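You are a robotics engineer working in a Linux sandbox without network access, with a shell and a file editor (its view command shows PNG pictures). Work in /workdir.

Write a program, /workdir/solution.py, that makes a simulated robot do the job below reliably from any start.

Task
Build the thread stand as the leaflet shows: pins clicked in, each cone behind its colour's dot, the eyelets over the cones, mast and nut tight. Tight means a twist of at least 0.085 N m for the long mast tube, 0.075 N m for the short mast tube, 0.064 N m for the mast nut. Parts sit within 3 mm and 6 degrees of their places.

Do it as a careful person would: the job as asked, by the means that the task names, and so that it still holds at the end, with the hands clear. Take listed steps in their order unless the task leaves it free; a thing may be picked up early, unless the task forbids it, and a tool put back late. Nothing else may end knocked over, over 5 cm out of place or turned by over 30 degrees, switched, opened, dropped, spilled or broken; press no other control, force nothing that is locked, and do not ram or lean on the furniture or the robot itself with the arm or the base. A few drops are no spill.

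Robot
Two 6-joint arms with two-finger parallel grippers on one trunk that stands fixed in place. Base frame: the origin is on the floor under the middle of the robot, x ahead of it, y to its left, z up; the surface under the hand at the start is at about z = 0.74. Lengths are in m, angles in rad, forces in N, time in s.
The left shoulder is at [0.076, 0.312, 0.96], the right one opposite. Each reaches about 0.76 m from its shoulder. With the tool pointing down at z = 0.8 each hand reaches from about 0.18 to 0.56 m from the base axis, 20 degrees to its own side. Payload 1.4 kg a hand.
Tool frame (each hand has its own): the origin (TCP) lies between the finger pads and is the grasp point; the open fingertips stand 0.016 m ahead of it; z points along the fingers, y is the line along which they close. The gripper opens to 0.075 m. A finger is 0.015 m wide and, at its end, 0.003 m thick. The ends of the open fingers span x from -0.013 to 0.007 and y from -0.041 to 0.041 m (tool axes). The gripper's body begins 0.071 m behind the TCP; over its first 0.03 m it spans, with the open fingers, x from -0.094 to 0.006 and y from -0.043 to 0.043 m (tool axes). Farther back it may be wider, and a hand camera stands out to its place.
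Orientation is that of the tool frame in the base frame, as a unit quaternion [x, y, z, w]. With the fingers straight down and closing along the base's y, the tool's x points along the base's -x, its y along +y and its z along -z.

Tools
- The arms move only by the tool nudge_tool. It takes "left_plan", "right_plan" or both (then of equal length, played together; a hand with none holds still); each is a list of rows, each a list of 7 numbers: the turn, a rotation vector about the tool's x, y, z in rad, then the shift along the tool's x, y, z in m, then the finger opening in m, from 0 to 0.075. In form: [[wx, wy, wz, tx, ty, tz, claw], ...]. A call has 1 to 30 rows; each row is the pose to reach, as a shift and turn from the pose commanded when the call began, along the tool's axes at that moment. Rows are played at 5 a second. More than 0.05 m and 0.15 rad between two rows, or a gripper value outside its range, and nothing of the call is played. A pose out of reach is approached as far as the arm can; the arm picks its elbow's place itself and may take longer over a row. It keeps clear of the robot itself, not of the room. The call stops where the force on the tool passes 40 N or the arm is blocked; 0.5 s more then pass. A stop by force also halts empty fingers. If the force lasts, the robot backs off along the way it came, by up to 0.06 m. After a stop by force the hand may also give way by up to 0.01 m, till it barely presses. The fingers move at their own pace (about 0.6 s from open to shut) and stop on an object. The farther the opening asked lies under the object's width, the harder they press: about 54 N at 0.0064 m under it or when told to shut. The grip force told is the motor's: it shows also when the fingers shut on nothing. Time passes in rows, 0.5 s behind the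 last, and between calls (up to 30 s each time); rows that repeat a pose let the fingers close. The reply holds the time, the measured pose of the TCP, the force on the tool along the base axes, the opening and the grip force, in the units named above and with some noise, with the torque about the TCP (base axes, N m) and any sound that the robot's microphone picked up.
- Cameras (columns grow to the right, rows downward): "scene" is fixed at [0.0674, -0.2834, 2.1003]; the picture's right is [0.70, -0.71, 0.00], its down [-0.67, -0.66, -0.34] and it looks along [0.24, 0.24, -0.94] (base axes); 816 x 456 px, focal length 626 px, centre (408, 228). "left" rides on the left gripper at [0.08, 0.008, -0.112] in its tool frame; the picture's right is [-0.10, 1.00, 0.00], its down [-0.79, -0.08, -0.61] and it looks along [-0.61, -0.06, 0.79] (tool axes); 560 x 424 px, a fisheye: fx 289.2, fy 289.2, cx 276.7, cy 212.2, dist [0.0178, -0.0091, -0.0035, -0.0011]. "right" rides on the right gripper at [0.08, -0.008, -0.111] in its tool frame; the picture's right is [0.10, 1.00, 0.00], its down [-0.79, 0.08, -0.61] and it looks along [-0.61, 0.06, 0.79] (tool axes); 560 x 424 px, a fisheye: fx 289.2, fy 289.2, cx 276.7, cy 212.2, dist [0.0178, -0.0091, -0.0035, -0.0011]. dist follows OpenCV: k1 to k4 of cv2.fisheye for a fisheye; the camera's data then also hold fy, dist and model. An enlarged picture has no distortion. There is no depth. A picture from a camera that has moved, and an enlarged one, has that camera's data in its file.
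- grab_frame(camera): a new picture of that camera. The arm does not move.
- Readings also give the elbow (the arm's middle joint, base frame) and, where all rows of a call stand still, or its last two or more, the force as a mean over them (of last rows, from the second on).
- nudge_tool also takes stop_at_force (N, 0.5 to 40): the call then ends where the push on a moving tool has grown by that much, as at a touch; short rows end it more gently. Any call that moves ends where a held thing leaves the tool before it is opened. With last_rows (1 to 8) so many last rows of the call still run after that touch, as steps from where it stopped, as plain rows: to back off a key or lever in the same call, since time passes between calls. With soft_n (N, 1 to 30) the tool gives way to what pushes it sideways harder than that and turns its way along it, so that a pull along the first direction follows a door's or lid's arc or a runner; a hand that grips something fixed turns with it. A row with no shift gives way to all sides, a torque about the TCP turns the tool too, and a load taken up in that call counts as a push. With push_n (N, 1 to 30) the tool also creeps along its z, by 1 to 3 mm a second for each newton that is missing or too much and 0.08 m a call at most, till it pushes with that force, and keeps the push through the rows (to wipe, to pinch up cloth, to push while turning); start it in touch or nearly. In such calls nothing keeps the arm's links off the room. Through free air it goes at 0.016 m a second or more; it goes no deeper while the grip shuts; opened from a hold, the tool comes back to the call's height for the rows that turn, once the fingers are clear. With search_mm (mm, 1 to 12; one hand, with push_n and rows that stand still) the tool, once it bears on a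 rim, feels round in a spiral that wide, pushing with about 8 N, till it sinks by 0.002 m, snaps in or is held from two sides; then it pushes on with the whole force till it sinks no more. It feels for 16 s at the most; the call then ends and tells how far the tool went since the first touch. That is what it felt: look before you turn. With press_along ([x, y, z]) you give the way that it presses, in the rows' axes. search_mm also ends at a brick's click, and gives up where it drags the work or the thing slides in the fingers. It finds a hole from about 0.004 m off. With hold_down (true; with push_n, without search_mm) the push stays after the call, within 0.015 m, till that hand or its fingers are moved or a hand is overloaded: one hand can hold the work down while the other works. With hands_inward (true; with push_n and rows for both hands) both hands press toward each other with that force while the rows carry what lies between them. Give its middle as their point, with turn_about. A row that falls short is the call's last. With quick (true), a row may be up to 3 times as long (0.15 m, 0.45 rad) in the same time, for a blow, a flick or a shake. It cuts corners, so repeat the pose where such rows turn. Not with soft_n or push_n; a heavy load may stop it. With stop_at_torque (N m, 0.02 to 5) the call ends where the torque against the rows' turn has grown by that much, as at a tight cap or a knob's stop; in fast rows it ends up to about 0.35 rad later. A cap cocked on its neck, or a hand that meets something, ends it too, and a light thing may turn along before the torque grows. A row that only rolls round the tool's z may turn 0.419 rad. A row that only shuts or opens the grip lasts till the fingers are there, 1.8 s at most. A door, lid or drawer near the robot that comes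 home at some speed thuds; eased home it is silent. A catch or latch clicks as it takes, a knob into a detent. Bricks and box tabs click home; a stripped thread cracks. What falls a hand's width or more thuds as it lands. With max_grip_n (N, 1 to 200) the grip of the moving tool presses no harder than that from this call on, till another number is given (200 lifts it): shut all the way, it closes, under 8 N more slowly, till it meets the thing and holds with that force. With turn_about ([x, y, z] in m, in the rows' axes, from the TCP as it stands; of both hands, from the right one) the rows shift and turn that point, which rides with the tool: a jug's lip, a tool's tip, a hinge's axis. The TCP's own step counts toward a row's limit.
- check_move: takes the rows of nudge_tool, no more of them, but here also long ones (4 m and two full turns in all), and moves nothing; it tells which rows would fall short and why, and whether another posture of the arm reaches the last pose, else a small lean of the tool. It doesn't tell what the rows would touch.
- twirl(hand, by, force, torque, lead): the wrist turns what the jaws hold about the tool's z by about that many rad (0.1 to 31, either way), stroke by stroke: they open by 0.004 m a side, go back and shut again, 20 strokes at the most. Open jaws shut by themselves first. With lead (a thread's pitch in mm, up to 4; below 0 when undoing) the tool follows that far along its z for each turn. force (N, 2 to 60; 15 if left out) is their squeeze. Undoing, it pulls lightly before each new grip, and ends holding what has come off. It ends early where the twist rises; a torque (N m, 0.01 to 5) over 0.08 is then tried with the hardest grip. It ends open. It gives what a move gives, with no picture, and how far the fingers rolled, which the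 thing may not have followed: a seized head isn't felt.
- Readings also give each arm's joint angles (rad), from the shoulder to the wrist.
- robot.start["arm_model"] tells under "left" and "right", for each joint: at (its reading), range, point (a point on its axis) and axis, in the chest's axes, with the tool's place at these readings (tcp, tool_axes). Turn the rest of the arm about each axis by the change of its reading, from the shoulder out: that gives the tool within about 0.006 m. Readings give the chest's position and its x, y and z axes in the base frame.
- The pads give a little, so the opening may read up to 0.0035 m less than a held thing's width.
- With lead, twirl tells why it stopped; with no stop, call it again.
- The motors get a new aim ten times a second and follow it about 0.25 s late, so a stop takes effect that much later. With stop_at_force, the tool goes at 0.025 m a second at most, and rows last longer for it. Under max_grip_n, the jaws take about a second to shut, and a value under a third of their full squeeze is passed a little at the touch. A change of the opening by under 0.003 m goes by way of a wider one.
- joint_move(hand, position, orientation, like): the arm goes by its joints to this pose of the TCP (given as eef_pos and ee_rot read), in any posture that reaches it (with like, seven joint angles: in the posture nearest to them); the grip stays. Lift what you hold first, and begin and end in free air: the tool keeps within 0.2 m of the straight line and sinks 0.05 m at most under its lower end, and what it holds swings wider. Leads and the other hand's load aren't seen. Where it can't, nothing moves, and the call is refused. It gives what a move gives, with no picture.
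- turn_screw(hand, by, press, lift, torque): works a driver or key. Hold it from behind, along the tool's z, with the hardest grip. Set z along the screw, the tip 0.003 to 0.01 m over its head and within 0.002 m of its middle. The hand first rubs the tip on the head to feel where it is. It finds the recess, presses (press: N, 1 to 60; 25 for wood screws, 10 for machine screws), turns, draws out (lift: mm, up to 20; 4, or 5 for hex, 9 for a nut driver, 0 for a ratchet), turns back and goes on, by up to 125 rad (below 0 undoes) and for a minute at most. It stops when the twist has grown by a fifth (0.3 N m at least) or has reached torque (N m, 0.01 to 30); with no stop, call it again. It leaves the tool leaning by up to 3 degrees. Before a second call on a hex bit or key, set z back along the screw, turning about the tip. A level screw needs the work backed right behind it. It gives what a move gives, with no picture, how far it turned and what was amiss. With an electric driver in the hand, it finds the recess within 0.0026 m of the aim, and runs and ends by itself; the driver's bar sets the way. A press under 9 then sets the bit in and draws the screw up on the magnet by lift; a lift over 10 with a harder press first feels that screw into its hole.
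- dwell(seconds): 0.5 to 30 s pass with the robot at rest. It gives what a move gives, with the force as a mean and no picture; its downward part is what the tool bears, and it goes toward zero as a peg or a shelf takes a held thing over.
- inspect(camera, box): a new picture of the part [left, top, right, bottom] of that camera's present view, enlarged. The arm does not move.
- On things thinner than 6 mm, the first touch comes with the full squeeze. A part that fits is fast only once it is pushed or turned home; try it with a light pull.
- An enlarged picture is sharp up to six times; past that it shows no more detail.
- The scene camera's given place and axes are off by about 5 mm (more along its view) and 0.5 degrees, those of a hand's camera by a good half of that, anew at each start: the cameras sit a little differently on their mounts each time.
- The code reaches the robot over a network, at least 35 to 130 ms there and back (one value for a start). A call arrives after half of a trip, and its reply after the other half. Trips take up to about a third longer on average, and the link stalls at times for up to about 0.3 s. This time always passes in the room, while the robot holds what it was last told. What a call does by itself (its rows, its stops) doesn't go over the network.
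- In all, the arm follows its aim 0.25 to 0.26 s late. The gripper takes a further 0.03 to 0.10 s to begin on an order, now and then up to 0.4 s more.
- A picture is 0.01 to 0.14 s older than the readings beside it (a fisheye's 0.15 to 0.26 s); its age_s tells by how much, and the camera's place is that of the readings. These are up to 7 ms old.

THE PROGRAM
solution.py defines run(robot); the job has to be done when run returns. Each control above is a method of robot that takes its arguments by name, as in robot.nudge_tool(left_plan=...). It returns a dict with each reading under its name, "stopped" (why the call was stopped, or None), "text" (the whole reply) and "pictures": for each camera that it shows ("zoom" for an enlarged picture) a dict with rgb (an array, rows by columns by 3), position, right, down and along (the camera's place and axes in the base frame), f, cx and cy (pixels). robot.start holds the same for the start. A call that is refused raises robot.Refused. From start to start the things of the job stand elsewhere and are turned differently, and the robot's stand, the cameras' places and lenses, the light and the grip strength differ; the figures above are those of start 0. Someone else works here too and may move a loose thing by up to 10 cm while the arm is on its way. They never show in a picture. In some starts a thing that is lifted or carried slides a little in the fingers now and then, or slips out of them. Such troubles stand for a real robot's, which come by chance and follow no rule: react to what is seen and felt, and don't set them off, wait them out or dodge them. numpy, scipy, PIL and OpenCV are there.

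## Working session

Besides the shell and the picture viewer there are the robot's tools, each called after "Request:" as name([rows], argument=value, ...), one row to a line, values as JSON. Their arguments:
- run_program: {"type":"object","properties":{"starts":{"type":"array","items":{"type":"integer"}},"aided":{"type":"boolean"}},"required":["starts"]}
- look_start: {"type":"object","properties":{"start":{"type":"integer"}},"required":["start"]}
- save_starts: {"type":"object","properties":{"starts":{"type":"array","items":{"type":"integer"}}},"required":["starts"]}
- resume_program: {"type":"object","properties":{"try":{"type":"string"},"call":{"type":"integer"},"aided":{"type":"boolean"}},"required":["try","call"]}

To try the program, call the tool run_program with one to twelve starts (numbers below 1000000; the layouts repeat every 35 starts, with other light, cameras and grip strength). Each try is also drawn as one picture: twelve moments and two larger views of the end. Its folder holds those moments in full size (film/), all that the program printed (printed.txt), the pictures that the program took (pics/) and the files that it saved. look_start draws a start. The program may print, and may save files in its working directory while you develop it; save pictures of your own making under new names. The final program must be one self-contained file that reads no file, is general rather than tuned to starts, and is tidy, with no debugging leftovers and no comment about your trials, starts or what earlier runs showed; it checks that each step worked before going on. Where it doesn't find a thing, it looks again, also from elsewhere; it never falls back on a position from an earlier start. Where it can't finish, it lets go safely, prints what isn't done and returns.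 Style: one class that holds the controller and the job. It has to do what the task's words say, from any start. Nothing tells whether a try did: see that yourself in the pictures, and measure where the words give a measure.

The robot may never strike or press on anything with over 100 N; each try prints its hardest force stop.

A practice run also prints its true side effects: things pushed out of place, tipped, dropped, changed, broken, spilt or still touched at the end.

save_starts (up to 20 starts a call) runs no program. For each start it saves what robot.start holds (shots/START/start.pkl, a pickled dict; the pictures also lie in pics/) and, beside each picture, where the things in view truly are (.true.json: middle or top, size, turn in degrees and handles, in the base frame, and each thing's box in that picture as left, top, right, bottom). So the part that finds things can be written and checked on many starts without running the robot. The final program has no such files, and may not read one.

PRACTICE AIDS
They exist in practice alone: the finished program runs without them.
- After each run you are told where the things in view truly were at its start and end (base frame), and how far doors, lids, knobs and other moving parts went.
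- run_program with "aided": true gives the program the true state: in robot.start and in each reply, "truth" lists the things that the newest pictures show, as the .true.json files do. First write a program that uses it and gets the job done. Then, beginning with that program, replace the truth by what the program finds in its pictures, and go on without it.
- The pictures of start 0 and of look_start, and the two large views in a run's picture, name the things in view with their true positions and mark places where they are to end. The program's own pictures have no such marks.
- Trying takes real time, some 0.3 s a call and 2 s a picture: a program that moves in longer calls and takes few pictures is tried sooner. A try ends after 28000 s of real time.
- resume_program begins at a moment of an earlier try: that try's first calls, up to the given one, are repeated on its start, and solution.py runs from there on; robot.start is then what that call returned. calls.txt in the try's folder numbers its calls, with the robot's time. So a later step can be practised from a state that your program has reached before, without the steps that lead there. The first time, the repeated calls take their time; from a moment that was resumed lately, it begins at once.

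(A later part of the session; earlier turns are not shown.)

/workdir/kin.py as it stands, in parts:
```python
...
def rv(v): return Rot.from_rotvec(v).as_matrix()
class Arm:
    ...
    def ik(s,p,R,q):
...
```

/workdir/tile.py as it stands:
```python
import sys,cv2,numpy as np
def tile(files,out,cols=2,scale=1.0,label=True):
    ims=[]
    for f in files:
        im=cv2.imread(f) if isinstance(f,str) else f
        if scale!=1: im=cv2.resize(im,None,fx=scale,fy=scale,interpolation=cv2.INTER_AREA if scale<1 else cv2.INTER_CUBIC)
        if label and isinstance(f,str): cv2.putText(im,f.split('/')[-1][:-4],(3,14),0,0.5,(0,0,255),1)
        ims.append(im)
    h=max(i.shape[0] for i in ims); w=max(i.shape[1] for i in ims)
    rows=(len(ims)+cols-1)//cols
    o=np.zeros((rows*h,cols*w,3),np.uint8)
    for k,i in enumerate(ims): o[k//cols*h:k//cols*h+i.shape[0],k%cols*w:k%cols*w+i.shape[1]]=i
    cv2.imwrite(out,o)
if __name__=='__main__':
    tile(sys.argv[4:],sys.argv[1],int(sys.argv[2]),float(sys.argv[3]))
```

Request:
run_program(starts=[0])

```text
start 0: the program ran to its end; ended at 36 s after 43 calls; force stops 0; side effects: none; picture: runs/005_start0/film.png
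truly, at the start (base frame, m): cone holder middle [0.46, 0.198, 0.768], turned -91.0 degrees; cone holder middle [0.464, 0.285, 0.757], turned -86.0 degrees; cone holder middle [0.606, -0.004, 0.768], turned -175.0 degrees; cone holder middle [0.298, -0.061, 0.763], turned -134.0 degrees; overlock cone middle [0.465, -0.336, 0.801], turned -63.0 degrees; overlock cone middle [0.365, -0.26, 0.801], turned -90.0 degrees; overlock cone middle [0.372, -0.337, 0.801], turned -99.0 degrees; overlock cone middle [0.45, -0.26, 0.801], turned -90.0 degrees; thread guide arm middle [0.387, -0.08, 0.766], turned -90.0 degrees; spool pin middle [0.51, 0.1, 0.801], turned -90.0 degrees; spool pin middle [0.51, 0.148, 0.801], turned -90.0 degrees; spool pin middle [0.56, 0.124, 0.801], turned -90.0 degrees; spool pin middle [0.56, 0.172, 0.801], turned -90.0 degrees; long mast tube middle [0.55, -0.26, 0.814], turned -90.0 degrees; short mast tube middle [0.55, -0.33, 0.803], turned -90.0 degrees; mast nut middle [0.58, 0.2, 0.758], turned -90.0 degrees
truly, at the end (base frame, m): cone holder middle [0.46, 0.198, 0.768], turned -91.0 degrees; cone holder middle [0.606, -0.004, 0.768], turned -175.0 degrees; cone holder middle [0.298, -0.061, 0.763], turned -134.0 degrees; overlock cone middle [0.465, -0.336, 0.801], turned -63.0 degrees; overlock cone middle [0.365, -0.26, 0.801], turned -90.0 degrees; overlock cone middle [0.372, -0.337, 0.801], turned -99.0 degrees; overlock cone middle [0.45, -0.26, 0.801], turned -90.0 degrees; thread guide arm middle [0.387, -0.08, 0.766], turned -90.0 degrees; spool pin middle [0.51, 0.1, 0.801], turned -90.0 degrees; spool pin middle [0.51, 0.148, 0.801], turned -90.0 degrees; spool pin middle [0.56, 0.124, 0.801], turned -90.0 degrees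; spool pin middle [0.56, 0.172, 0.801], turned -90.0 degrees; long mast tube middle [0.55, -0.26, 0.814], turned -90.0 degrees; short mast tube middle [0.55, -0.33, 0.803], turned -90.0 degrees; mast nut middle [0.58, 0.2, 0.758], turned -90.0 degrees; thread stand job board middle [0.465, -0.08, 0.752], turned -90.0 degrees
nudge_tool wall 0.82 t 32.1 []
   err [-0.0003  0.001   0.0008] [ 0.1404  0.1742 -0.2505] [0.2, -1.1, 1.5] [0.66, 0.429, 0.0, 1.52, 0.695, 1.569, -0.003]
nudge_tool wall 1.12 t 32.9 []
   err [-0.0002  0.0006  0.001 ] [ 0.1404  0.1742 -0.2505] [0.4, 0.6, 1.8] [0.66, 0.429, 0.0, 1.524, 0.689, 1.569, -0.003]
nudge_tool wall 0.87 t 33.8 []
   err [-0.0001  0.0002  0.0014] [ 0.1404  0.1742 -0.2505] [-1.2, 0.4, 0.9] [0.661, 0.431, 0.0, 1.525, 0.688, 1.569, -0.003]
t: 33.8
left_eef_pos: [0.4199, 0.0202, 0.9314]
left_ee_rot: [0.316, 0.916, -0.08, 0.232]
left_force: [-1.2, 0.4, 0.9]
left_wrist_torque: [0.03, 0.0, -0.02]
left_finger_gap: 0.0749
left_finger_force: 0.0
left_joint angles: [0.661, 0.431, 0.0, 1.525, 0.688, 1.569, -0.003]
left_elbow: [0.162, 0.2183, 1.1999]
right_eef_pos: [0.2997, -0.4201, 0.9894]
right_ee_rot: [0.15, 0.984, -0.015, 0.097]
right_force: [0.3, -0.7, 0.7]
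right_wrist_torque: [-0.01, -0.02, 0.0]
right_finger_gap: 0.0753
right_finger_force: 0.0
right_joint angles: [-0.459, -0.03, 0.0, 1.801, 1.175, 1.541, -0.154]
right_elbow: [0.0719, -0.3038, 1.2256]
left joints allow a turn about the tool's z of: [2.094, -2.094]
chest position: [-0.0001, -0.0001, 0.9598]
chest axes: [[1.0, 0.0, 0.0], [0.0, 1.0, 0.0], [0.0, 0.0, 1.0]] dict_keys(['stopped', 'text', 't', 'left_eef_pos', 'left_ee_rot', 'left_force', 'left_wrist_torque', 'left_finger_gap', 'left_finger_force', 'left_joint angles', 'left_elbow', 'right_eef_pos', 'right_ee_rot', 'right_force', 'right_wrist_torque', 'right_finger_gap', 'right_finger_force', 'right_joint angles', 'right_elbow', "left joints allow a turn about the tool's z of", 'chest position', 'chest axes', 'pictures'])
dwell wall 2.24 t 36.4 []
t: 36.4
left_eef_pos: [0.4199, 0.0202, 0.9312]
left_ee_rot: [0.316, 0.916, -0.08, 0.232]
left_force: [0.2, 0.1, 1.0]
left_mean force: [-0.12, 0.26, 0.78]
left_wrist_torque: [0.01, 0.01, 0.01]
left_finger_gap: 0.0749
left_finger_force: 0.1
left_joint angles: [0.661, 0.431, 0.0, 1.527, 0.688, 1.569, -0.003]
left_elbow: [0.162, 0.2183, 1.1999]
right_eef_pos: [0.2997, -0.4201, 0.9894]
right_ee_rot: [0.15, 0.984, -0.015, 0.097]
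right_force: [0.5, 0.1, 1.2]
right_mean force: [0.38, 0.05, 0.13]
right_wrist_torque: [-0.02, -0.03, -0.01]
right_finger_gap: 0.0753
right_finger_force: 0.1
right_joint angles: [-0.459, -0.03, 0.0, 1.801, 1.175, 1.541, -0.154]
right_elbow: [0.0719, -0.3038, 1.2256]
chest position: [-0.0001, -0.0001, 0.9598]
chest axes: [[1.0, 0.0, 0.0], [0.0, 1.0, 0.0], [0.0, 0.0, 1.0]]
```

```bash
cd /workdir; d=$(ls -d runs/* | tail -1); ls $d $d/pics; cat $d/printed.txt
```

```text
runs/005_start0:
calls.txt
film
film.png
log.pkl
pics
printed.txt
solution.py

runs/005_start0/pics:
000_left.json
000_left.png
000_right.json
000_right.png
000_scene.json
000_scene.png
003_left.json
003_left.png
004_zoom.json
004_zoom.png
005_scene.json
005_scene.png
/workdir/runs/005_start0 True
joint_move wall 1.51 t 1.5 []
   err [ 0.0005 -0.0006 -0.0003] [-0.1846  0.3426 -0.0601] [2.7, -0.5, 0.7]
t: 1.5
left_eef_pos: [0.2499, 0.4707, 1.0254]
left_ee_rot: [-0.002, 1.0, 0.005, 0.0]
left_force: [0.3, -0.4, -0.6]
left_wrist_torque: [-0.01, 0.0, 0.0]
left_finger_gap: 0.0749
left_finger_force: 0.1
left_joint angles: [-0.627, 0.075, 0.0, 1.567, 1.494, 1.578, -0.623]
left_elbow: [0.0931, 0.323, 1.2202]
right_eef_pos: [0.3005, -0.4206, 0.9897]
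right_ee_rot: [0.149, 0.984, -0.017, 0.096]
right_force: [2.7, -0.5, 0.7]
right_wrist_torque: [-0.04, 0.03, 0.01]
right_finger_gap: 0.0753
right_finger_force: 0.1
right_joint angles: [-0.456, -0.026, 0.0, 1.798, 1.176, 1.545, -0.154]
right_elbow: [0.0729, -0.3061, 1.2227]
chest position: [-0.0001, -0.0001, 0.9598]
chest axes: [[1.0, -0.0001, 0.0], [0.0001, 1.0, 0.0], [0.0, 0.0, 1.0]]
joint_move wall 1.69 t 3.2 []
   err [0.0002 0.0002 0.0011] [ 0.1044  0.0691 -0.2412] [-0.5, 0.4, 0.6]
grab_frame wall 1.97 t None ['left']
taken
inspect wall 1.65 t None ['zoom']
1.42 times; it has an f, cx and cy of its own
{'position': array([0.3272, 0.1021, 0.9905]), 'right': array([0.6823, 0.7295, 0.0471]), 'down': array([ 0.2679, -0.3094,  0.9124]), 'along': array([ 0.6802, -0.6099, -0.4066]), 'f': 409.9, 'cx': 272.1, 'cy': 432.9, 'age_s': 0.178}
grab_frame wall 0.93 t None ['scene']
check_move wall 0.23 t None []
every row is in reach dict_keys(['stopped', 'text', 'every row is in reach', 'pictures'])
nudge_tool wall 0.58 t 4.6 []
   err [-0.001  -0.0002  0.0003] [ 0.2455  0.1382 -0.2237] [-1.7, 2.0, -0.3] [0.661, 0.435, 0.0, 1.522, 0.689, 1.569, -0.003]
nudge_tool wall 0.66 t 5.5 []
   err [-0.0002 -0.0007  0.0011] [ 0.0684 -0.036  -0.232 ] [-1.4, 0.9, -1.2] [0.66, 0.438, 0.0, 1.515, 0.689, 1.569, -0.003]
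nudge_tool wall 0.76 t 6.3 []
   err [-0.0008 -0.0006  0.0003] [ 0.1827  0.0423 -0.1094] [-2.3, 2.0, -0.5] [0.66, 0.442, 0.0, 1.515, 0.689, 1.569, -0.003]
nudge_tool wall 0.90 t 7.1 []
   err [-0.0003 -0.001   0.0004] [ 0.1044  0.0691 -0.2412] [-2.1, 1.2, -1.2] [0.658, 0.445, 0.0, 1.508, 0.689, 1.569, -0.003]
nudge_tool wall 0.68 t 8.0 []
   err [-0.001  -0.0004  0.0001] [ 0.0416 -0.0268 -0.127 ] [-0.2, 0.2, 0.5] [0.656, 0.445, 0.0, 1.51, 0.688, 1.569, -0.005]
nudge_tool wall 0.63 t 8.8 []
   err [-0.0002 -0.0001 -0.0002] [-0.0028  0.0184  0.1191] [-3.3, 1.8, -1.2] [0.653, 0.449, 0.0, 1.506, 0.688, 1.569, -0.005]
nudge_tool wall 1.07 t 9.6 []
   err [ 0.0007 -0.0002  0.    ] [0.024  0.0092 0.0141] [-1.3, 0.2, -0.6] [0.653, 0.447, 0.0, 1.506, 0.688, 1.569, -0.005]
nudge_tool wall 0.85 t 10.5 []
   err [ 0.      0.0001 -0.0012] [ 0.1227  0.2101 -0.1093] [1.8, -0.9, -1.2] [0.656, 0.447, 0.0, 1.511, 0.686, 1.569, -0.005]
nudge_tool wall 0.81 t 11.3 []
   err [-0.0006  0.0003 -0.0017] [ 0.2638  0.2792 -0.0917] [2.1, -0.7, -0.3] [0.658, 0.443, 0.0, 1.518, 0.686, 1.569, -0.005]
nudge_tool wall 0.85 t 12.1 []
   err [ 0.0004  0.0003 -0.0017] [ 0.2638  0.2792 -0.0917] [2.0, -1.1, 1.0] [0.658, 0.443, 0.0, 1.518, 0.686, 1.569, -0.005]
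nudge_tool wall 0.79 t 13.0 []
   err [-0.0006  0.     -0.0012] [ 0.2905  0.2699 -0.1967] [2.3, -1.5, 0.4] [0.66, 0.438, 0.0, 1.524, 0.686, 1.569, -0.003]
nudge_tool wall 0.81 t 13.8 []
   err [ 0.0004  0.     -0.0013] [ 0.2905  0.2699 -0.1967] [2.9, -1.5, -0.2] [0.661, 0.438, 0.0, 1.524, 0.686, 1.569, -0.003]
nudge_tool wall 0.82 t 14.6 []
   err [-0.0008  0.0003 -0.0019] [ 0.3266  0.375  -0.206 ] [1.4, -1.2, 1.1] [0.66, 0.433, 0.0, 1.532, 0.684, 1.569, -0.003]
nudge_tool wall 1.07 t 15.4 []
   err [-0.0009  0.0004 -0.0014] [ 0.3266  0.375  -0.206 ] [2.7, -1.2, -0.2] [0.658, 0.429, 0.0, 1.536, 0.684, 1.569, -0.005]
nudge_tool wall 0.88 t 16.3 []
   err [ 0.      0.0002 -0.0017] [ 0.2999  0.3844 -0.1009] [0.4, -0.3, -1.0] [0.656, 0.429, 0.0, 1.536, 0.682, 1.569, -0.005]
nudge_tool wall 0.93 t 17.1 []
   err [-0.0007 -0.0001 -0.002 ] [0.282  0.4201 0.0401] [2.4, -2.1, 0.1] [0.654, 0.428, 0.0, 1.543, 0.681, 1.569, -0.005]
nudge_tool wall 0.95 t 17.9 []
   err [-0.0007 -0.0001 -0.0013] [0.2371 0.2885 0.0133] [1.7, -2.3, 0.0] [0.653, 0.424, 0.0, 1.545, 0.681, 1.569, -0.005]
nudge_tool wall 0.84 t 18.8 []
   err [-0.0005 -0.0002 -0.0009] [0.2193 0.3243 0.1543] [2.3, -2.3, -0.5] [0.651, 0.421, 0.0, 1.546, 0.681, 1.567, -0.005]
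nudge_tool wall 0.81 t 19.6 []
   err [-0.0006  0.0006 -0.0011] [0.2193 0.3243 0.1543] [1.1, -0.3, 0.0] [0.651, 0.421, 0.0, 1.546, 0.681, 1.569, -0.005]
nudge_tool wall 0.86 t 20.4 []
   err [-0.0003 -0.0002  0.0002] [0.165  0.0783 0.0317] [-1.2, 0.6, -1.4] [0.654, 0.422, 0.0, 1.541, 0.681, 1.569, -0.005]
nudge_tool wall 1.01 t 21.2 []
   err [-0.0001  0.0005  0.0003] [0.165  0.0783 0.0317] [-1.5, 0.6, -0.6] [0.654, 0.422, 0.0, 1.541, 0.681, 1.569, -0.005]
nudge_tool wall 0.84 t 22.1 []
   err [-0.0007  0.001   0.0006] [ 0.129  -0.0268  0.0409] [-1.5, 1.2, -0.9] [0.656, 0.422, 0.0, 1.539, 0.681, 1.569, -0.005]
nudge_tool wall 0.81 t 22.9 []
   err [ 0.0006 -0.0001  0.0017] [ 0.0324 -0.141  -0.2228] [-2.1, 2.4, 0.2] [0.658, 0.426, 0.0, 1.532, 0.681, 1.569, -0.005]
nudge_tool wall 0.78 t 23.7 []
   err [-0.0001  0.0002  0.0016] [-0.055  -0.1411 -0.3907] [-1.0, 1.8, 0.2] [0.661, 0.428, 0.0, 1.532, 0.681, 1.569, -0.005]
nudge_tool wall 0.79 t 24.6 []
   err [ 0.0007 -0.0001  0.0015] [-0.1178 -0.237  -0.2765] [-1.1, 2.1, 0.0] [0.66, 0.428, 0.0, 1.527, 0.682, 1.569, -0.005]
nudge_tool wall 0.77 t 25.4 []
   err [ 0.0002 -0.0001  0.0013] [-0.055  -0.1411 -0.3907] [-0.8, 1.2, -1.3] [0.661, 0.426, 0.0, 1.525, 0.688, 1.569, -0.005]
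nudge_tool wall 0.75 t 26.2 []
   err [ 0.0002 -0.0002  0.0003] [-0.0909 -0.2461 -0.3815] [-0.9, 1.3, -0.7] [0.661, 0.426, 0.0, 1.525, 0.686, 1.569, -0.003]
nudge_tool wall 1.08 t 27.1 []
   err [ 0.0002  0.     -0.0006] [ 0.0324 -0.141  -0.2228] [-1.5, 0.9, -0.1] [0.661, 0.426, 0.0, 1.525, 0.688, 1.569, -0.003]
nudge_tool wall 0.71 t 27.9 []
   err [-0.0006 -0.0003 -0.0005] [ 0.0952 -0.0451 -0.3369] [-0.5, 0.8, -0.7] [0.661, 0.426, 0.0, 1.52, 0.693, 1.569, -0.003]
nudge_tool wall 0.79 t 28.7 []
   err [ 0.0007 -0.0004  0.0008] [-0.0818 -0.1319 -0.2858] [-2.9, 0.9, -0.9] [0.66, 0.426, 0.0, 1.511, 0.7, 1.569, -0.003]
nudge_tool wall 0.88 t 29.6 []
   err [0.0001 0.0001 0.0008] [-0.0366  0.     -0.2588] [0.3, 0.0, 1.0] [0.66, 0.426, 0.0, 1.513, 0.7, 1.569, -0.003]
nudge_tool wall 0.83 t 30.4 []
   err [-0.0001  0.0003  0.0015] [-0.0006  0.1051 -0.268 ] [0.6, -0.5, 0.4] [0.66, 0.428, 0.0, 1.515, 0.7, 1.569, -0.003]
nudge_tool wall 0.77 t 31.2 []
   err [-0.0002 -0.0002  0.0013] [ 0.1312  0.0599 -0.3462] [-0.6, 0.3, 0.1] [0.661, 0.429, 0.0, 1.515, 0.698, 1.569, -0.003]
nudge_tool wall 0.82 t 32.1 []
   err [-0.0003  0.001   0.0008] [ 0.1404  0.1742 -0.2505] [0.2, -1.1, 1.5] [0.66, 0.429, 0.0, 1.52, 0.695, 1.569, -0.003]
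nudge_tool wall 1.12 t 32.9 []
   err [-0.0002  0.0006  0.001 ] [ 0.1404  0.1742 -0.2505] [0.4, 0.6, 1.8] [0.66, 0.429, 0.0, 1.524, 0.689, 1.569, -0.003]
nudge_tool wall 0.87 t 33.8 []
   err [-0.0001  0.0002  0.0014] [ 0.1404  0.1742 -0.2505] [-1.2, 0.4, 0.9] [0.661, 0.431, 0.0, 1.525, 0.688, 1.569, -0.003]
t: 33.8
left_eef_pos: [0.4199, 0.0202, 0.9314]
left_ee_rot: [0.316, 0.916, -0.08, 0.232]
left_force: [-1.2, 0.4, 0.9]
left_wrist_torque: [0.03, 0.0, -0.02]
left_finger_gap: 0.0749
left_finger_force: 0.0
left_joint angles: [0.661, 0.431, 0.0, 1.525, 0.688, 1.569, -0.003]
left_elbow: [0.162, 0.2183, 1.1999]
right_eef_pos: [0.2997, -0.4201, 0.9894]
right_ee_rot: [0.15, 0.984, -0.015, 0.097]
right_force: [0.3, -0.7, 0.7]
right_wrist_torque: [-0.01, -0.02, 0.0]
right_finger_gap: 0.0753
right_finger_force: 0.0
right_joint angles: [-0.459, -0.03, 0.0, 1.801, 1.175, 1.541, -0.154]
right_elbow: [0.0719, -0.3038, 1.2256]
left joints allow a turn about the tool's z of: [2.094, -2.094]
chest position: [-0.0001, -0.0001, 0.9598]
chest axes: [[1.0, 0.0, 0.0], [0.0, 1.0, 0.0], [0.0, 0.0, 1.0]] dict_keys(['stopped', 'text', 't', 'left_eef_pos', 'left_ee_rot', 'left_force', 'left_wrist_torque', 'left_finger_gap', 'left_finger_force', 'left_joint angles', 'left_elbow', 'right_eef_pos', 'right_ee_rot', 'right_force', 'right_wrist_torque', 'right_finger_gap', 'right_finger_force', 'right_joint angles', 'right_elbow', "left joints allow a turn about the tool's z of", 'chest position', 'chest axes', 'pictures'])
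dwell wall 2.24 t 36.4 []
t: 36.4
left_eef_pos: [0.4199, 0.0202, 0.9312]
left_ee_rot: [0.316, 0.916, -0.08, 0.232]
left_force: [0.2, 0.1, 1.0]
left_mean force: [-0.12, 0.26, 0.78]
left_wrist_torque: [0.01, 0.01, 0.01]
left_finger_gap: 0.0749
left_finger_force: 0.1
left_joint angles: [0.661, 0.431, 0.0, 1.527, 0.688, 1.569, -0.003]
left_elbow: [0.162, 0.2183, 1.1999]
right_eef_pos: [0.2997, -0.4201, 0.9894]
right_ee_rot: [0.15, 0.984, -0.015, 0.097]
right_force: [0.5, 0.1, 1.2]
right_mean force: [0.38, 0.05, 0.13]
right_wrist_torque: [-0.02, -0.03, -0.01]
right_finger_gap: 0.0753
right_finger_force: 0.1
right_joint angles: [-0.459, -0.03, 0.0, 1.801, 1.175, 1.541, -0.154]
right_elbow: [0.0719, -0.3038, 1.2256]
chest position: [-0.0001, -0.0001, 0.9598]
chest axes: [[1.0, 0.0, 0.0], [0.0, 1.0, 0.0], [0.0, 0.0, 1.0]]
```

```bash
cd /workdir; d=runs/005_start0/pics; python3 tile.py pics/a.png 2 1 $d/003_left.png $d/004_zoom.png $d/005_scene.png; python3 -c "
import cv2
print(cv2.imread('$d/004_zoom.png').shape)"
```

```text
(560, 560, 3)
```

View /workdir/pics/a.png

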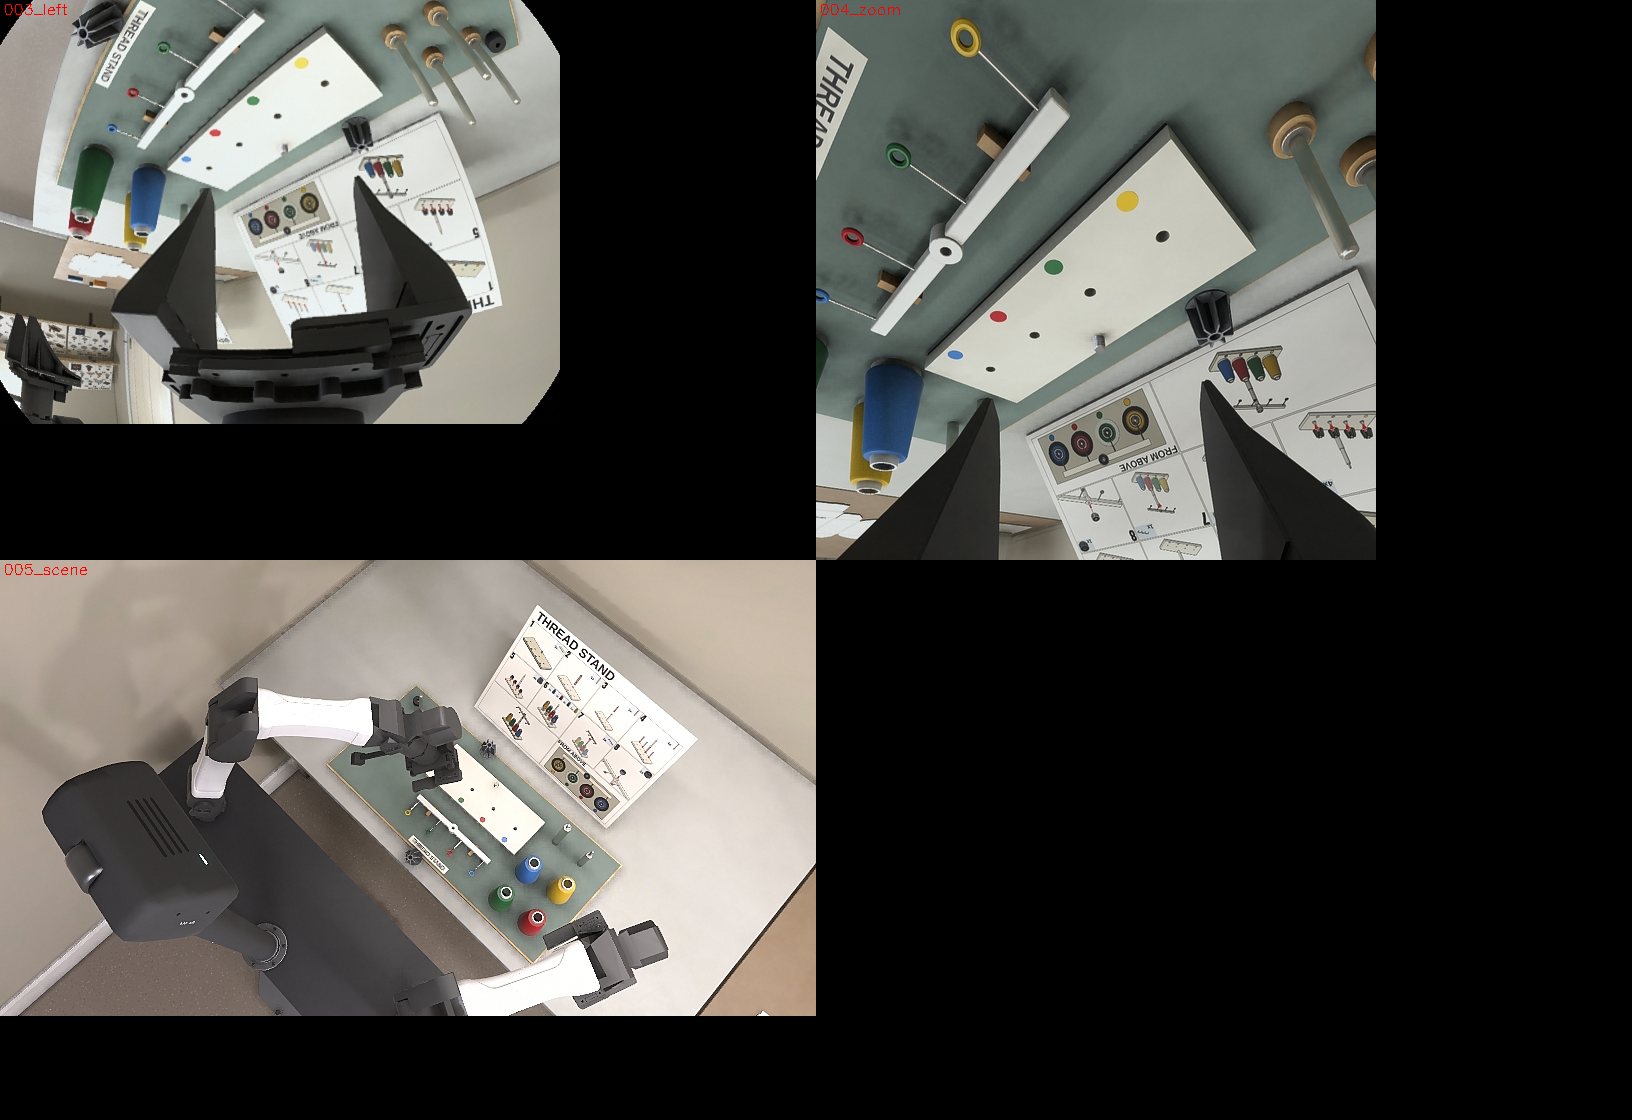

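View /workdir/runs/005_start0/film.png

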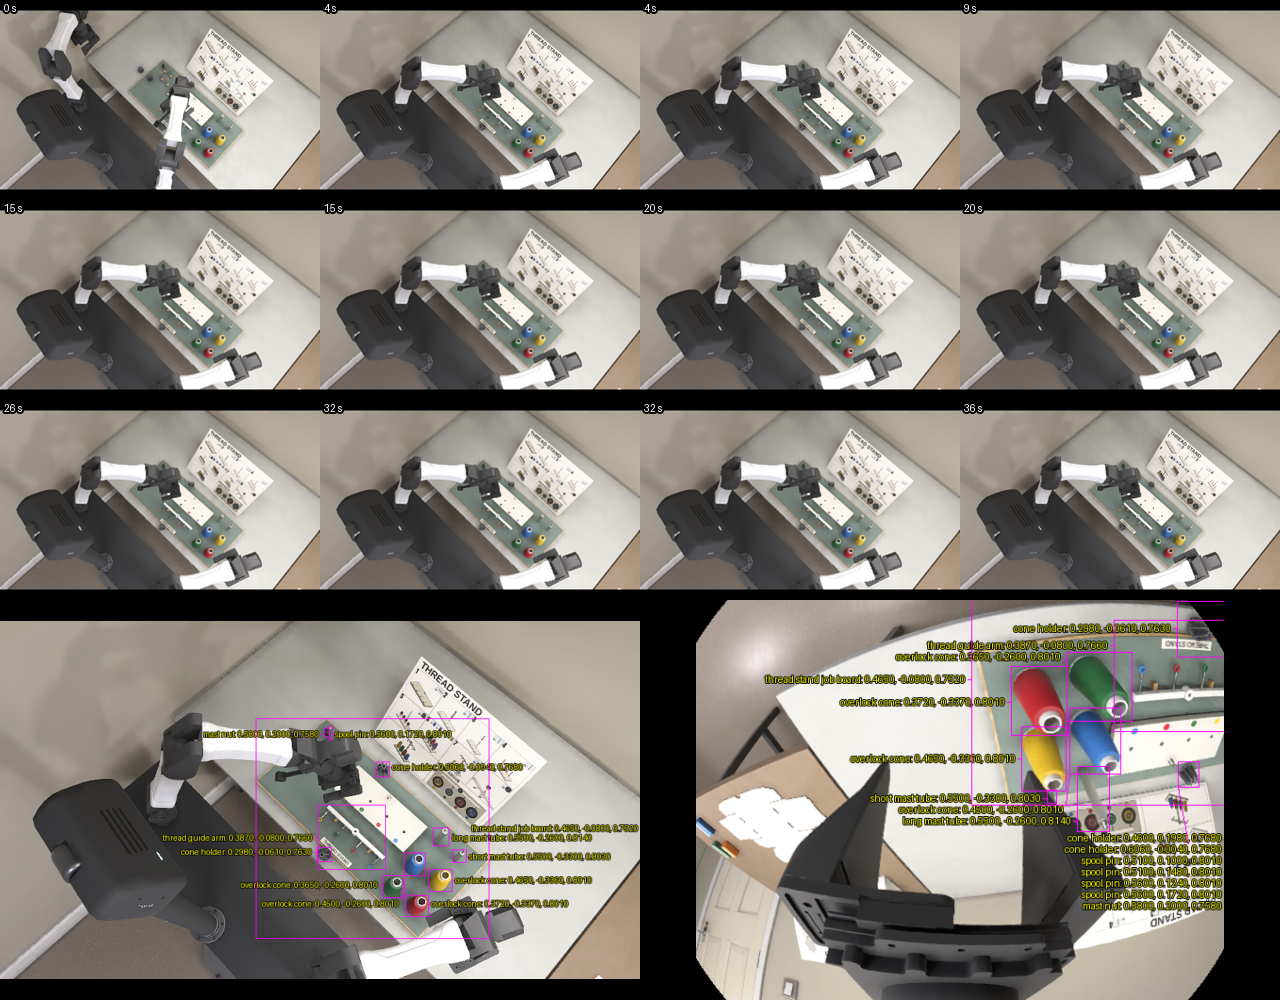

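```bash
cd /workdir; grep -h -o '{"name": "thread stand job[^}]*}' shots/*/pics/*.true.json | head -3; cat > solution.py <<'E'
import numpy as np, pickle, sys, time, os
sys.path.insert(0,'/workdir')
from kin import *
def ori(az,tilt): return rv([0,0,az])@rv([0,-tilt,0])@np.diag([-1.,1,-1])
def run(robot):
    log=[]
    def call(n,**k):
        try: r=getattr(robot,n)(**k)
        except robot.Refused as e:
            print('REFUSED',n,e); return None
        log.append((n,k,r)); return r
    def jm(h,p,R):
        return call('joint_move',hand=h,position=list(map(float,p)),orientation=Rot.from_matrix(R).as_quat().tolist())
    T={t['name']:t for t in robot.start['truth']}
    lt=np.array(T['long mast tube']['centre']); B=np.array([lt[0]-0.05,lt[1]+0.18,0.767])
    rng=np.random.default_rng(int(B[1]*100+50))
    park={'left':(np.array([0.28,0.42,0.99]),ori(0.3,0.2)),'right':(np.array([0.28,-0.42,0.99]),ori(-0.3,0.2))}
    for h in park: jm(h,*park[h])
    for h,sg in [('left',1),('right',-1)]:
        a=Arm(robot.start,h); n=0
        while n<16:
            p=B+[rng.uniform(-0.2,0.03),rng.uniform(-0.15,0.15),rng.uniform(0.15,0.24)]
            az0=np.arctan2(p[1]-0.3*sg,p[0]-0.06)
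            R=ori(az0+rng.uniform(-1.2,1.2),rng.uniform(-0.2,0.9))
            cam=p+R@[0.08,0,-0.112]; d=R.T@(B-cam); d/=np.linalg.norm(d)
            if cam[2]<0.93 or d@[-0.35,0,0.937]<0.9 or d@[0.79,0,0.61]<0.15: continue
            q0=a.at.copy(); q0[0]=-sg*az0; q0[5]=0
            q,e=a.ik(p,R,q0)
            if e>1e-4 or q[2]<0.5: continue
            if jm(h,p,R) is None: continue
            call('dwell',seconds=0.5)
            call('grab_frame',camera=h)
            if n%2==0: call('inspect',camera=h,box=[100,0,460,250])
            n+=1
        jm(h,*park[h])
    call('grab_frame',camera='scene')
    pickle.dump((robot.start,log),open('log.pkl','wb'))
E
```

```text
(no output)
```

Request:
run_program(starts=[4,12,20], aided=true)

```text
start 4: the program ran to its end; ended at 81 s after 117 calls; force stops 0; side effects: none; picture: runs/006_start4/film.png
truly, at the start (base frame, m): cone holder middle [0.227, 0.22, 0.768], turned 98.0 degrees; cone holder middle [0.408, 0.268, 0.768], turned 13.0 degrees; cone holder middle [0.204, 0.017, 0.764], turned 175.0 degrees; cone holder middle [0.301, 0.289, 0.768], turned 20.0 degrees; overlock cone middle [0.35, -0.295, 0.801], turned -90.0 degrees; overlock cone middle [0.265, -0.21, 0.801], turned -90.0 degrees; overlock cone middle [0.265, -0.295, 0.801], turned -90.0 degrees; overlock cone middle [0.35, -0.21, 0.801], turned -90.0 degrees; thread guide arm middle [0.287, -0.03, 0.766], turned -90.0 degrees; spool pin middle [0.41, 0.15, 0.801], turned -90.0 degrees; spool pin middle [0.41, 0.198, 0.801], turned -90.0 degrees; spool pin middle [0.46, 0.174, 0.801], turned -90.0 degrees; spool pin middle [0.46, 0.222, 0.801], turned -90.0 degrees; long mast tube middle [0.45, -0.21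, 0.814], turned -90.0 degrees; short mast tube middle [0.45, -0.28, 0.803], turned -90.0 degrees; mast nut middle [0.467, 0.262, 0.758], turned -172.0 degrees
truly, at the end (base frame, m): cone holder middle [0.227, 0.22, 0.768], turned 98.0 degrees; cone holder middle [0.408, 0.268, 0.768], turned 13.0 degrees; cone holder middle [0.204, 0.017, 0.764], turned 175.0 degrees; cone holder middle [0.301, 0.289, 0.768], turned 20.0 degrees; overlock cone middle [0.35, -0.295, 0.801], turned -90.0 degrees; overlock cone middle [0.265, -0.21, 0.801], turned -90.0 degrees; overlock cone middle [0.265, -0.295, 0.801], turned -90.0 degrees; overlock cone middle [0.35, -0.21, 0.801], turned -90.0 degrees; thread guide arm middle [0.287, -0.03, 0.766], turned -90.0 degrees; spool pin middle [0.41, 0.15, 0.801], turned -90.0 degrees; spool pin middle [0.41, 0.198, 0.801], turned -90.0 degrees; spool pin middle [0.46, 0.174, 0.801], turned -90.0 degrees; spool pin middle [0.46, 0.222, 0.801], turned -90.0 degrees; long mast tube middle [0.45, -0.21, 0.814], turned -90.0 degrees; short mast tube middle [0.45, -0.28, 0.803], turned -90.0 degrees; mast nut middle [0.467, 0.262, 0.758], turned -172.0 degrees

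start 12: the program ran to its end; ended at 93 s after 117 calls; force stops 0; side effects: none; picture: runs/006_start12/film.png
truly, at the start (base frame, m): cone holder middle [0.59, 0.236, 0.757], turned -52.0 degrees; cone holder middle [0.519, 0.332, 0.757], turned -114.0 degrees; cone holder middle [0.247, 0.125, 0.763], turned -70.0 degrees; cone holder middle [0.42, 0.262, 0.768], turned 166.0 degrees; overlock cone middle [0.4, -0.295, 0.801], turned -90.0 degrees; overlock cone middle [0.315, -0.21, 0.801], turned -90.0 degrees; overlock cone middle [0.315, -0.295, 0.801], turned -90.0 degrees; overlock cone middle [0.4, -0.21, 0.801], turned -90.0 degrees; thread guide arm middle [0.337, -0.03, 0.766], turned -90.0 degrees; spool pin middle [0.46, 0.15, 0.801], turned -90.0 degrees; spool pin middle [0.46, 0.198, 0.801], turned -90.0 degrees; spool pin middle [0.51, 0.174, 0.801], turned -90.0 degrees; spool pin middle [0.51, 0.222, 0.801], turned -90.0 degrees; long mast tube middle [0.5, -0.21, 0.814], turned -90.0 degrees; short mast tube middle [0.5, -0.28, 0.803], turned -90.0 degrees; mast nut middle [0.53, 0.25, 0.758], turned -90.0 degrees
truly, at the end (base frame, m): cone holder middle [0.59, 0.236, 0.757], turned -52.0 degrees; cone holder middle [0.519, 0.332, 0.757], turned -114.0 degrees; cone holder middle [0.247, 0.125, 0.763], turned -70.0 degrees; cone holder middle [0.42, 0.262, 0.768], turned 166.0 degrees; overlock cone middle [0.4, -0.295, 0.801], turned -90.0 degrees; overlock cone middle [0.315, -0.21, 0.801], turned -90.0 degrees; overlock cone middle [0.315, -0.295, 0.801], turned -90.0 degrees; overlock cone middle [0.4, -0.21, 0.801], turned -90.0 degrees; thread guide arm middle [0.337, -0.03, 0.766], turned -90.0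 degrees; spool pin middle [0.46, 0.15, 0.801], turned -90.0 degrees; spool pin middle [0.46, 0.198, 0.801], turned -90.0 degrees; spool pin middle [0.51, 0.174, 0.801], turned -90.0 degrees; spool pin middle [0.51, 0.222, 0.801], turned -90.0 degrees; long mast tube middle [0.5, -0.21, 0.814], turned -90.0 degrees; short mast tube middle [0.5, -0.28, 0.803], turned -90.0 degrees; mast nut middle [0.53, 0.25, 0.758], turned -90.0 degrees

start 20: the program ran to its end; ended at 83 s after 117 calls; force stops 0; side effects: none; picture: runs/006_start20/film.png
truly, at the start (base frame, m): cone holder middle [0.295, 0.138, 0.757], turned 67.0 degrees; cone holder middle [0.528, 0.372, 0.757], turned 17.0 degrees; cone holder middle [0.411, 0.27, 0.768], turned -151.0 degrees; cone holder middle [0.636, 0.272, 0.757], turned 46.0 degrees; overlock cone middle [0.45, -0.245, 0.801], turned -90.0 degrees; overlock cone middle [0.353, -0.167, 0.801], turned -47.0 degrees; overlock cone middle [0.365, -0.245, 0.801], turned -90.0 degrees; overlock cone middle [0.45, -0.16, 0.801], turned -90.0 degrees; thread guide arm middle [0.387, 0.02, 0.766], turned -90.0 degrees; spool pin middle [0.51, 0.2, 0.801], turned -90.0 degrees; spool pin middle [0.51, 0.248, 0.801], turned -90.0 degrees; spool pin middle [0.56, 0.224, 0.801], turned -90.0 degrees; spool pin middle [0.56, 0.272, 0.801], turned -90.0 degrees; long mast tube middle [0.55, -0.16, 0.814], turned -90.0 degrees; short mast tube middle [0.55, -0.23, 0.803], turned -90.0 degrees; mast nut middle [0.58, 0.3, 0.758], turned -90.0 degrees
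truly, at the end (base frame, m): cone holder middle [0.295, 0.138, 0.757], turned 67.0 degrees; cone holder middle [0.528, 0.372, 0.757], turned 17.0 degrees; cone holder middle [0.411, 0.27, 0.768], turned -151.0 degrees; cone holder middle [0.636, 0.272, 0.757], turned 46.0 degrees; overlock cone middle [0.45, -0.245, 0.801], turned -90.0 degrees; overlock cone middle [0.353, -0.167, 0.801], turned -47.0 degrees; overlock cone middle [0.365, -0.245, 0.801], turned -90.0 degrees; overlock cone middle [0.45, -0.16, 0.801], turned -90.0 degrees; thread guide arm middle [0.387, 0.02, 0.766], turned -90.0 degrees; spool pin middle [0.51, 0.2, 0.801], turned -90.0 degrees; spool pin middle [0.51, 0.248, 0.801], turned -90.0 degrees; spool pin middle [0.56, 0.224, 0.801], turned -90.0 degrees; spool pin middle [0.56, 0.272, 0.801], turned -90.0 degrees; long mast tube middle [0.55, -0.16, 0.814], turned -90.0 degrees; short mast tube middle [0.55, -0.23, 0.803], turned -90.0 degrees; mast nut middle [0.58, 0.3, 0.758], turned -90.0 degrees
```

```bash
cd /workdir; ls runs; for d in $(ls -d runs/* | tail -3); do cat $d/printed.txt; tail -1 $d/calls.txt; stat -c '%y' $d/solution.py $d/log.pkl; done
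```

```text
002_start1
004_start10
005_start0
006_start12
006_start20
006_start4
117 93.3 s grab_frame
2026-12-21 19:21:04.913308665 +0000
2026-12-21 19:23:57.476500832 +0000
117 83.1 s grab_frame
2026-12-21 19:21:07.132660298 +0000
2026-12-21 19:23:54.492500690 +0000
117 80.8 s grab_frame
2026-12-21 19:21:02.252065212 +0000
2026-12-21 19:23:48.668500411 +0000
```

```bash
cd /workdir; d=runs/006_start12/pics; ls $d | grep png | tr '\n' ' '; python3 tile.py pics/a.png 4 0.8 $(ls $d/*_zoom.png | head -12); python3 - <<'E'
import pickle
s,log=pickle.load(open('/workdir/runs/006_start12/log.pkl','rb'))
seen=set()
for n,k,r in log:
    for t in r.get('truth',[]):
        if t['name'] not in seen: seen.add(t['name']); print(t)
E
```

```text
000_left.png 000_right.png 000_scene.png 006_left.png 007_zoom.png 010_left.png 014_left.png 015_zoom.png 018_left.png 022_left.png 023_zoom.png 026_left.png 030_left.png 031_zoom.png 034_left.png 037_left.png 039_zoom.png 042_left.png 046_left.png 047_zoom.png 050_left.png 054_left.png 055_zoom.png 058_left.png 061_left.png 063_zoom.png 066_left.png 071_right.png 072_zoom.png 075_right.png 079_right.png 080_zoom.png 083_right.png 087_right.png 088_zoom.png 091_right.png 095_right.png 096_zoom.png 099_right.png 103_right.png 104_zoom.png 107_right.png 111_right.png 112_zoom.png 115_right.png 119_right.png 120_zoom.png 123_right.png 127_right.png 128_zoom.png 131_right.png 134_scene.png {'name': 'cone holder', 'centre': [0.59, 0.236, 0.757], 'size': [0.038, 0.038, 0.034], 'yaw': -52.0, 'tilt': 0, 'foot_top_z': [0.74, 0.774]}
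{'name': 'overlock cone', 'centre': [0.4, -0.295, 0.801], 'size': [0.052, 0.052, 0.1], 'yaw': -90.0, 'tilt': 0, 'foot_top_z': [0.751, 0.851]}
{'name': 'thread guide arm', 'centre': [0.337, -0.03, 0.766], 'size': [0.216, 0.06, 0.014], 'yaw': -90.0, 'tilt': 0, 'foot_top_z': [0.759, 0.773]}
{'name': 'spool pin', 'centre': [0.46, 0.15, 0.801], 'size': [0.015, 0.015, 0.097], 'yaw': -90.0, 'tilt': 0, 'foot_top_z': [0.753, 0.85]}
{'name': 'long mast tube', 'centre': [0.5, -0.21, 0.814], 'size': [0.017, 0.017, 0.127], 'yaw': -90.0, 'tilt': 0, 'foot_top_z': [0.751, 0.878]}
{'name': 'short mast tube', 'centre': [0.5, -0.28, 0.803], 'size': [0.014, 0.014, 0.104], 'yaw': -90.0, 'tilt': 0, 'foot_top_z': [0.751, 0.855]}
{'name': 'mast nut', 'centre': [0.53, 0.25, 0.758], 'size': [0.024, 0.024, 0.014], 'yaw': -90.0, 'tilt': 0, 'foot_top_z': [0.751, 0.765]}
```

View /workdir/pics/a.png

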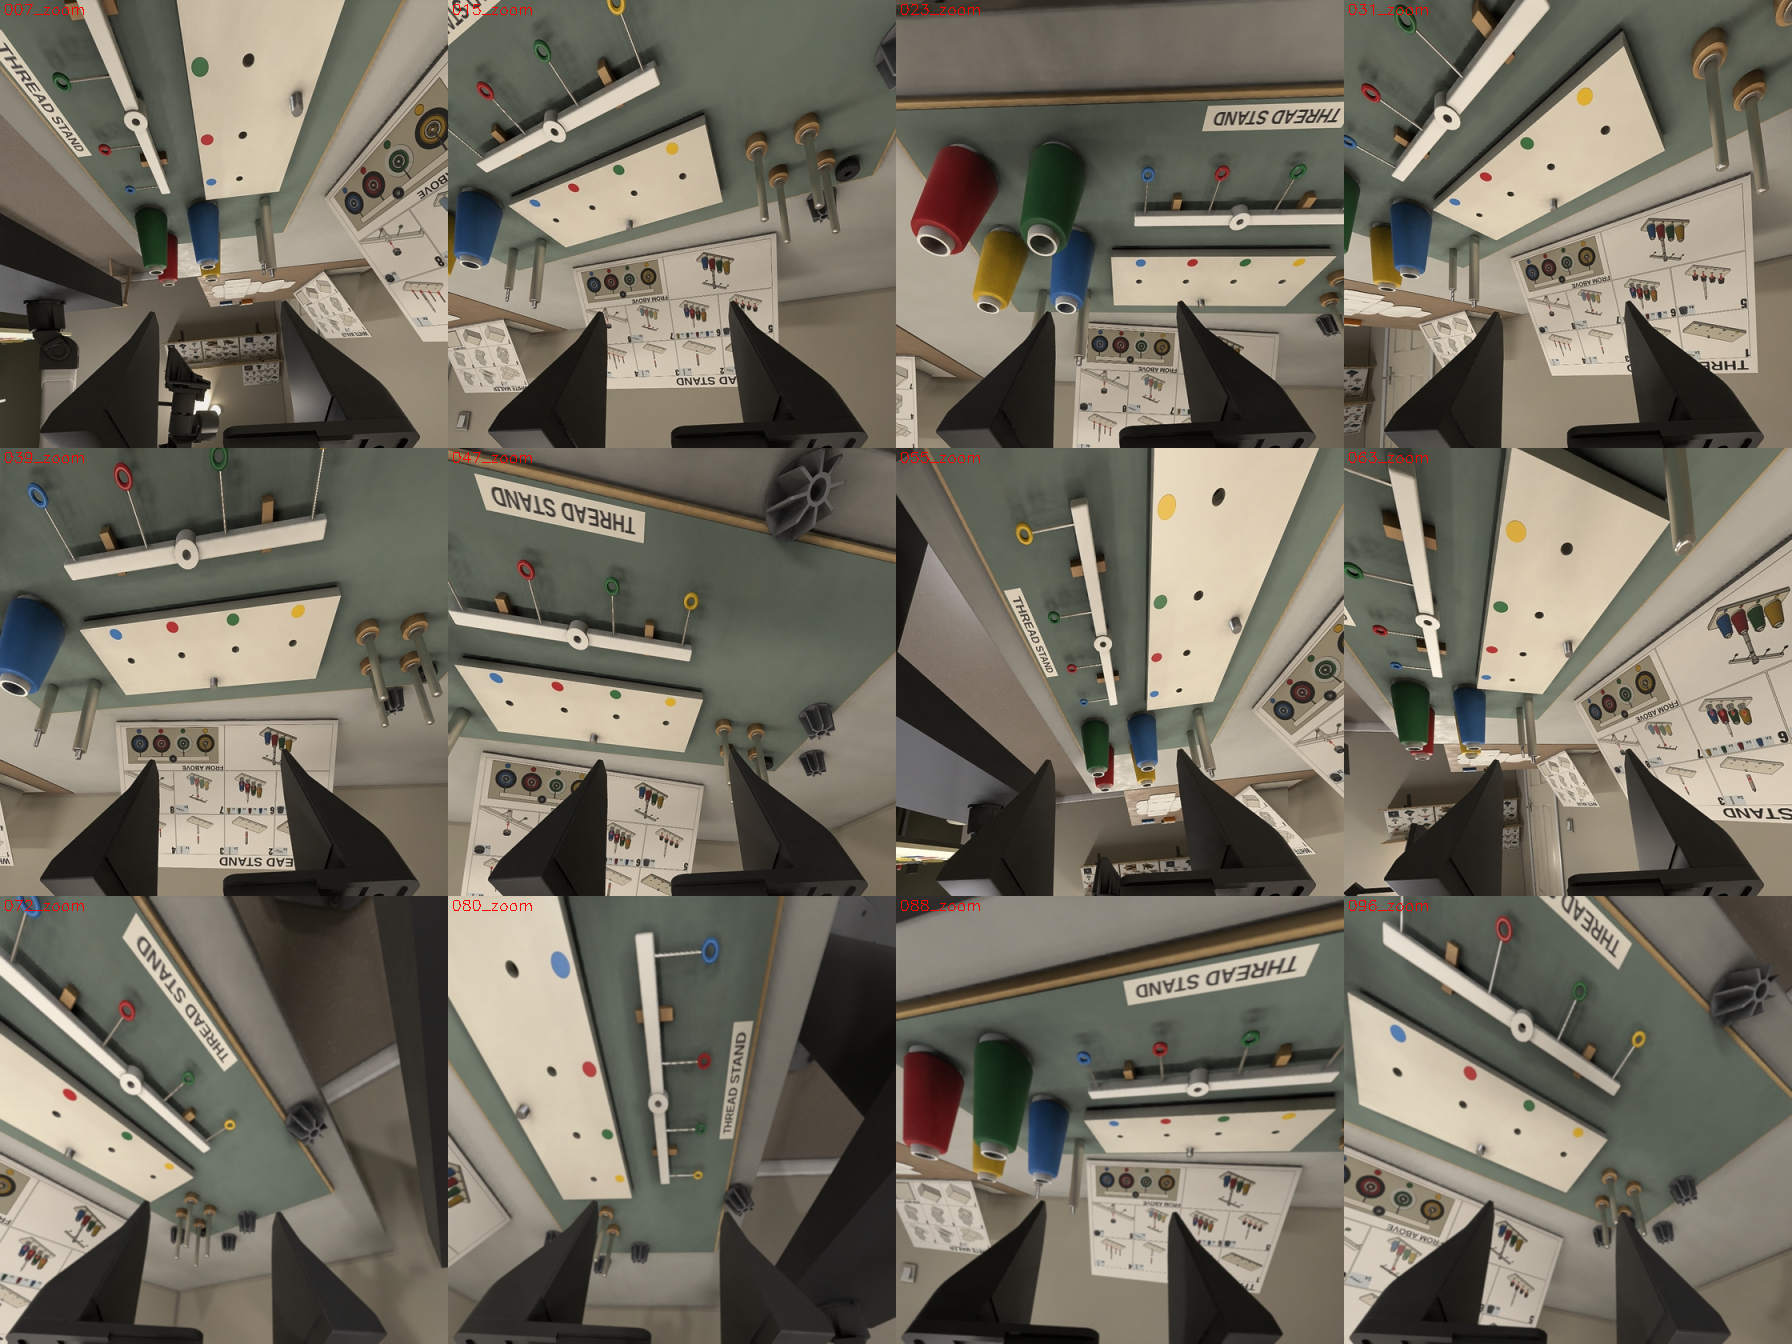

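```bash
cd /workdir; cat > cam.py <<'E'
import numpy as np, cv2, json, pickle
from scipy.spatial.transform import Rotation as Rot
class Cam:
    def __init__(s,d):
        s.rgb=d.get('rgb'); s.p=np.array(d['position'],float)
        s.R=Rot.from_matrix(np.array([d['right'],d['down'],d['along']],float).T).as_matrix()
        s.f=d['f']; s.c=np.array([d['cx'],d['cy']]); s.k=np.array(d['dist']) if d.get('model')=='fisheye' else None
    def pc(s,X):
        if s.k is None: return X[...,:2]/X[...,2:]*s.f+s.c
        r=np.hypot(X[...,0],X[...,1])+1e-12; t=np.arctan2(r,X[...,2]); t2=t*t
        d=t*(1+t2*(s.k[0]+t2*(s.k[1]+t2*(s.k[2]+t2*s.k[3]))))
        return X[...,:2]*(d/r*s.f)[...,None]+s.c
    def proj(s,X): return s.pc((np.asarray(X)-s.p)@s.R)
    def rc(s,uv):
        m=(np.asarray(uv,float)-s.c)/s.f
        if s.k is None: v=np.concatenate([m,np.ones(m.shape[:-1]+(1,))],-1); return v/np.linalg.norm(v,axis=-1,keepdims=True)
        d=np.linalg.norm(m,axis=-1)+1e-12; t=d.copy()
        for _ in range(8):
            t2=t*t; t=d/(1+t2*(s.k[0]+t2*(s.k[1]+t2*(s.k[2]+t2*s.k[3]))))
        return np.concatenate([m*(np.sin(t)/d)[...,None],np.cos(t)[...,None]],-1)
    def ray(s,uv): return s.rc(uv)@s.R.T
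    def onz(s,uv,z):
        r=s.ray(uv); return s.p+r*((z-s.p[2])/r[...,2:])
    def ortho(s,x0,x1,y0,y1,z,res):
        X,Y=np.meshgrid(np.arange(x1,x0,-res),np.arange(y1,y0,-res),indexing='ij')
        uv=s.proj(np.stack([X,Y,np.full_like(X,z)],-1)).astype(np.float32)
        return cv2.remap(s.rgb,uv[...,0],uv[...,1],cv2.INTER_CUBIC)
def load(path):
    d=json.load(open(path[:-4]+'.json')); d['rgb']=cv2.imread(path)[:,:,::-1].copy(); return Cam(d)
def truth(s):
    things={}
    for c in ['scene','left','right']:
        for t in json.load(open(f'/workdir/shots/{s}/pics/000_{c}.true.json'))['things']: things[(t['name'],tuple(t['centre']))]=t
    return list(things.values())
def origin(s):
    for t in truth(s):
        if t['name']=='long mast tube': return np.array([t['centre'][0]-0.05,t['centre'][1]+0.18,0])
E
cat > e1.py <<'E'
from cam import *
outs=[]
for z in [0.751,0.767]:
    ims=[]
    for s in range(35):
        st=pickle.load(open(f'shots/{s}/start.pkl','rb')); c=Cam(st['pictures']['scene']); o=origin(s)
        ims.append(c.ortho(o[0]-0.25,o[0]+0.2,o[1]-0.4,o[1]+0.4,z,0.0005))
    outs.append(np.median(np.array(ims),0).astype(np.uint8))
im=np.vstack(outs)[:,:,::-1].copy()
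cv2.imwrite('pics/a.png',im)
E
python3 e1.py
```

```text
Traceback (most recent call last):
  File "/workdir/e1.py", line 8, in <module>
    outs.append(np.median(np.array(ims),0).astype(np.uint8))
                          ~~~~~~~~^^^^^
ValueError: setting an array element with a sequence. The requested array has an inhomogeneous shape after 1 dimensions. The detected shape was (35,) + inhomogeneous part.
```

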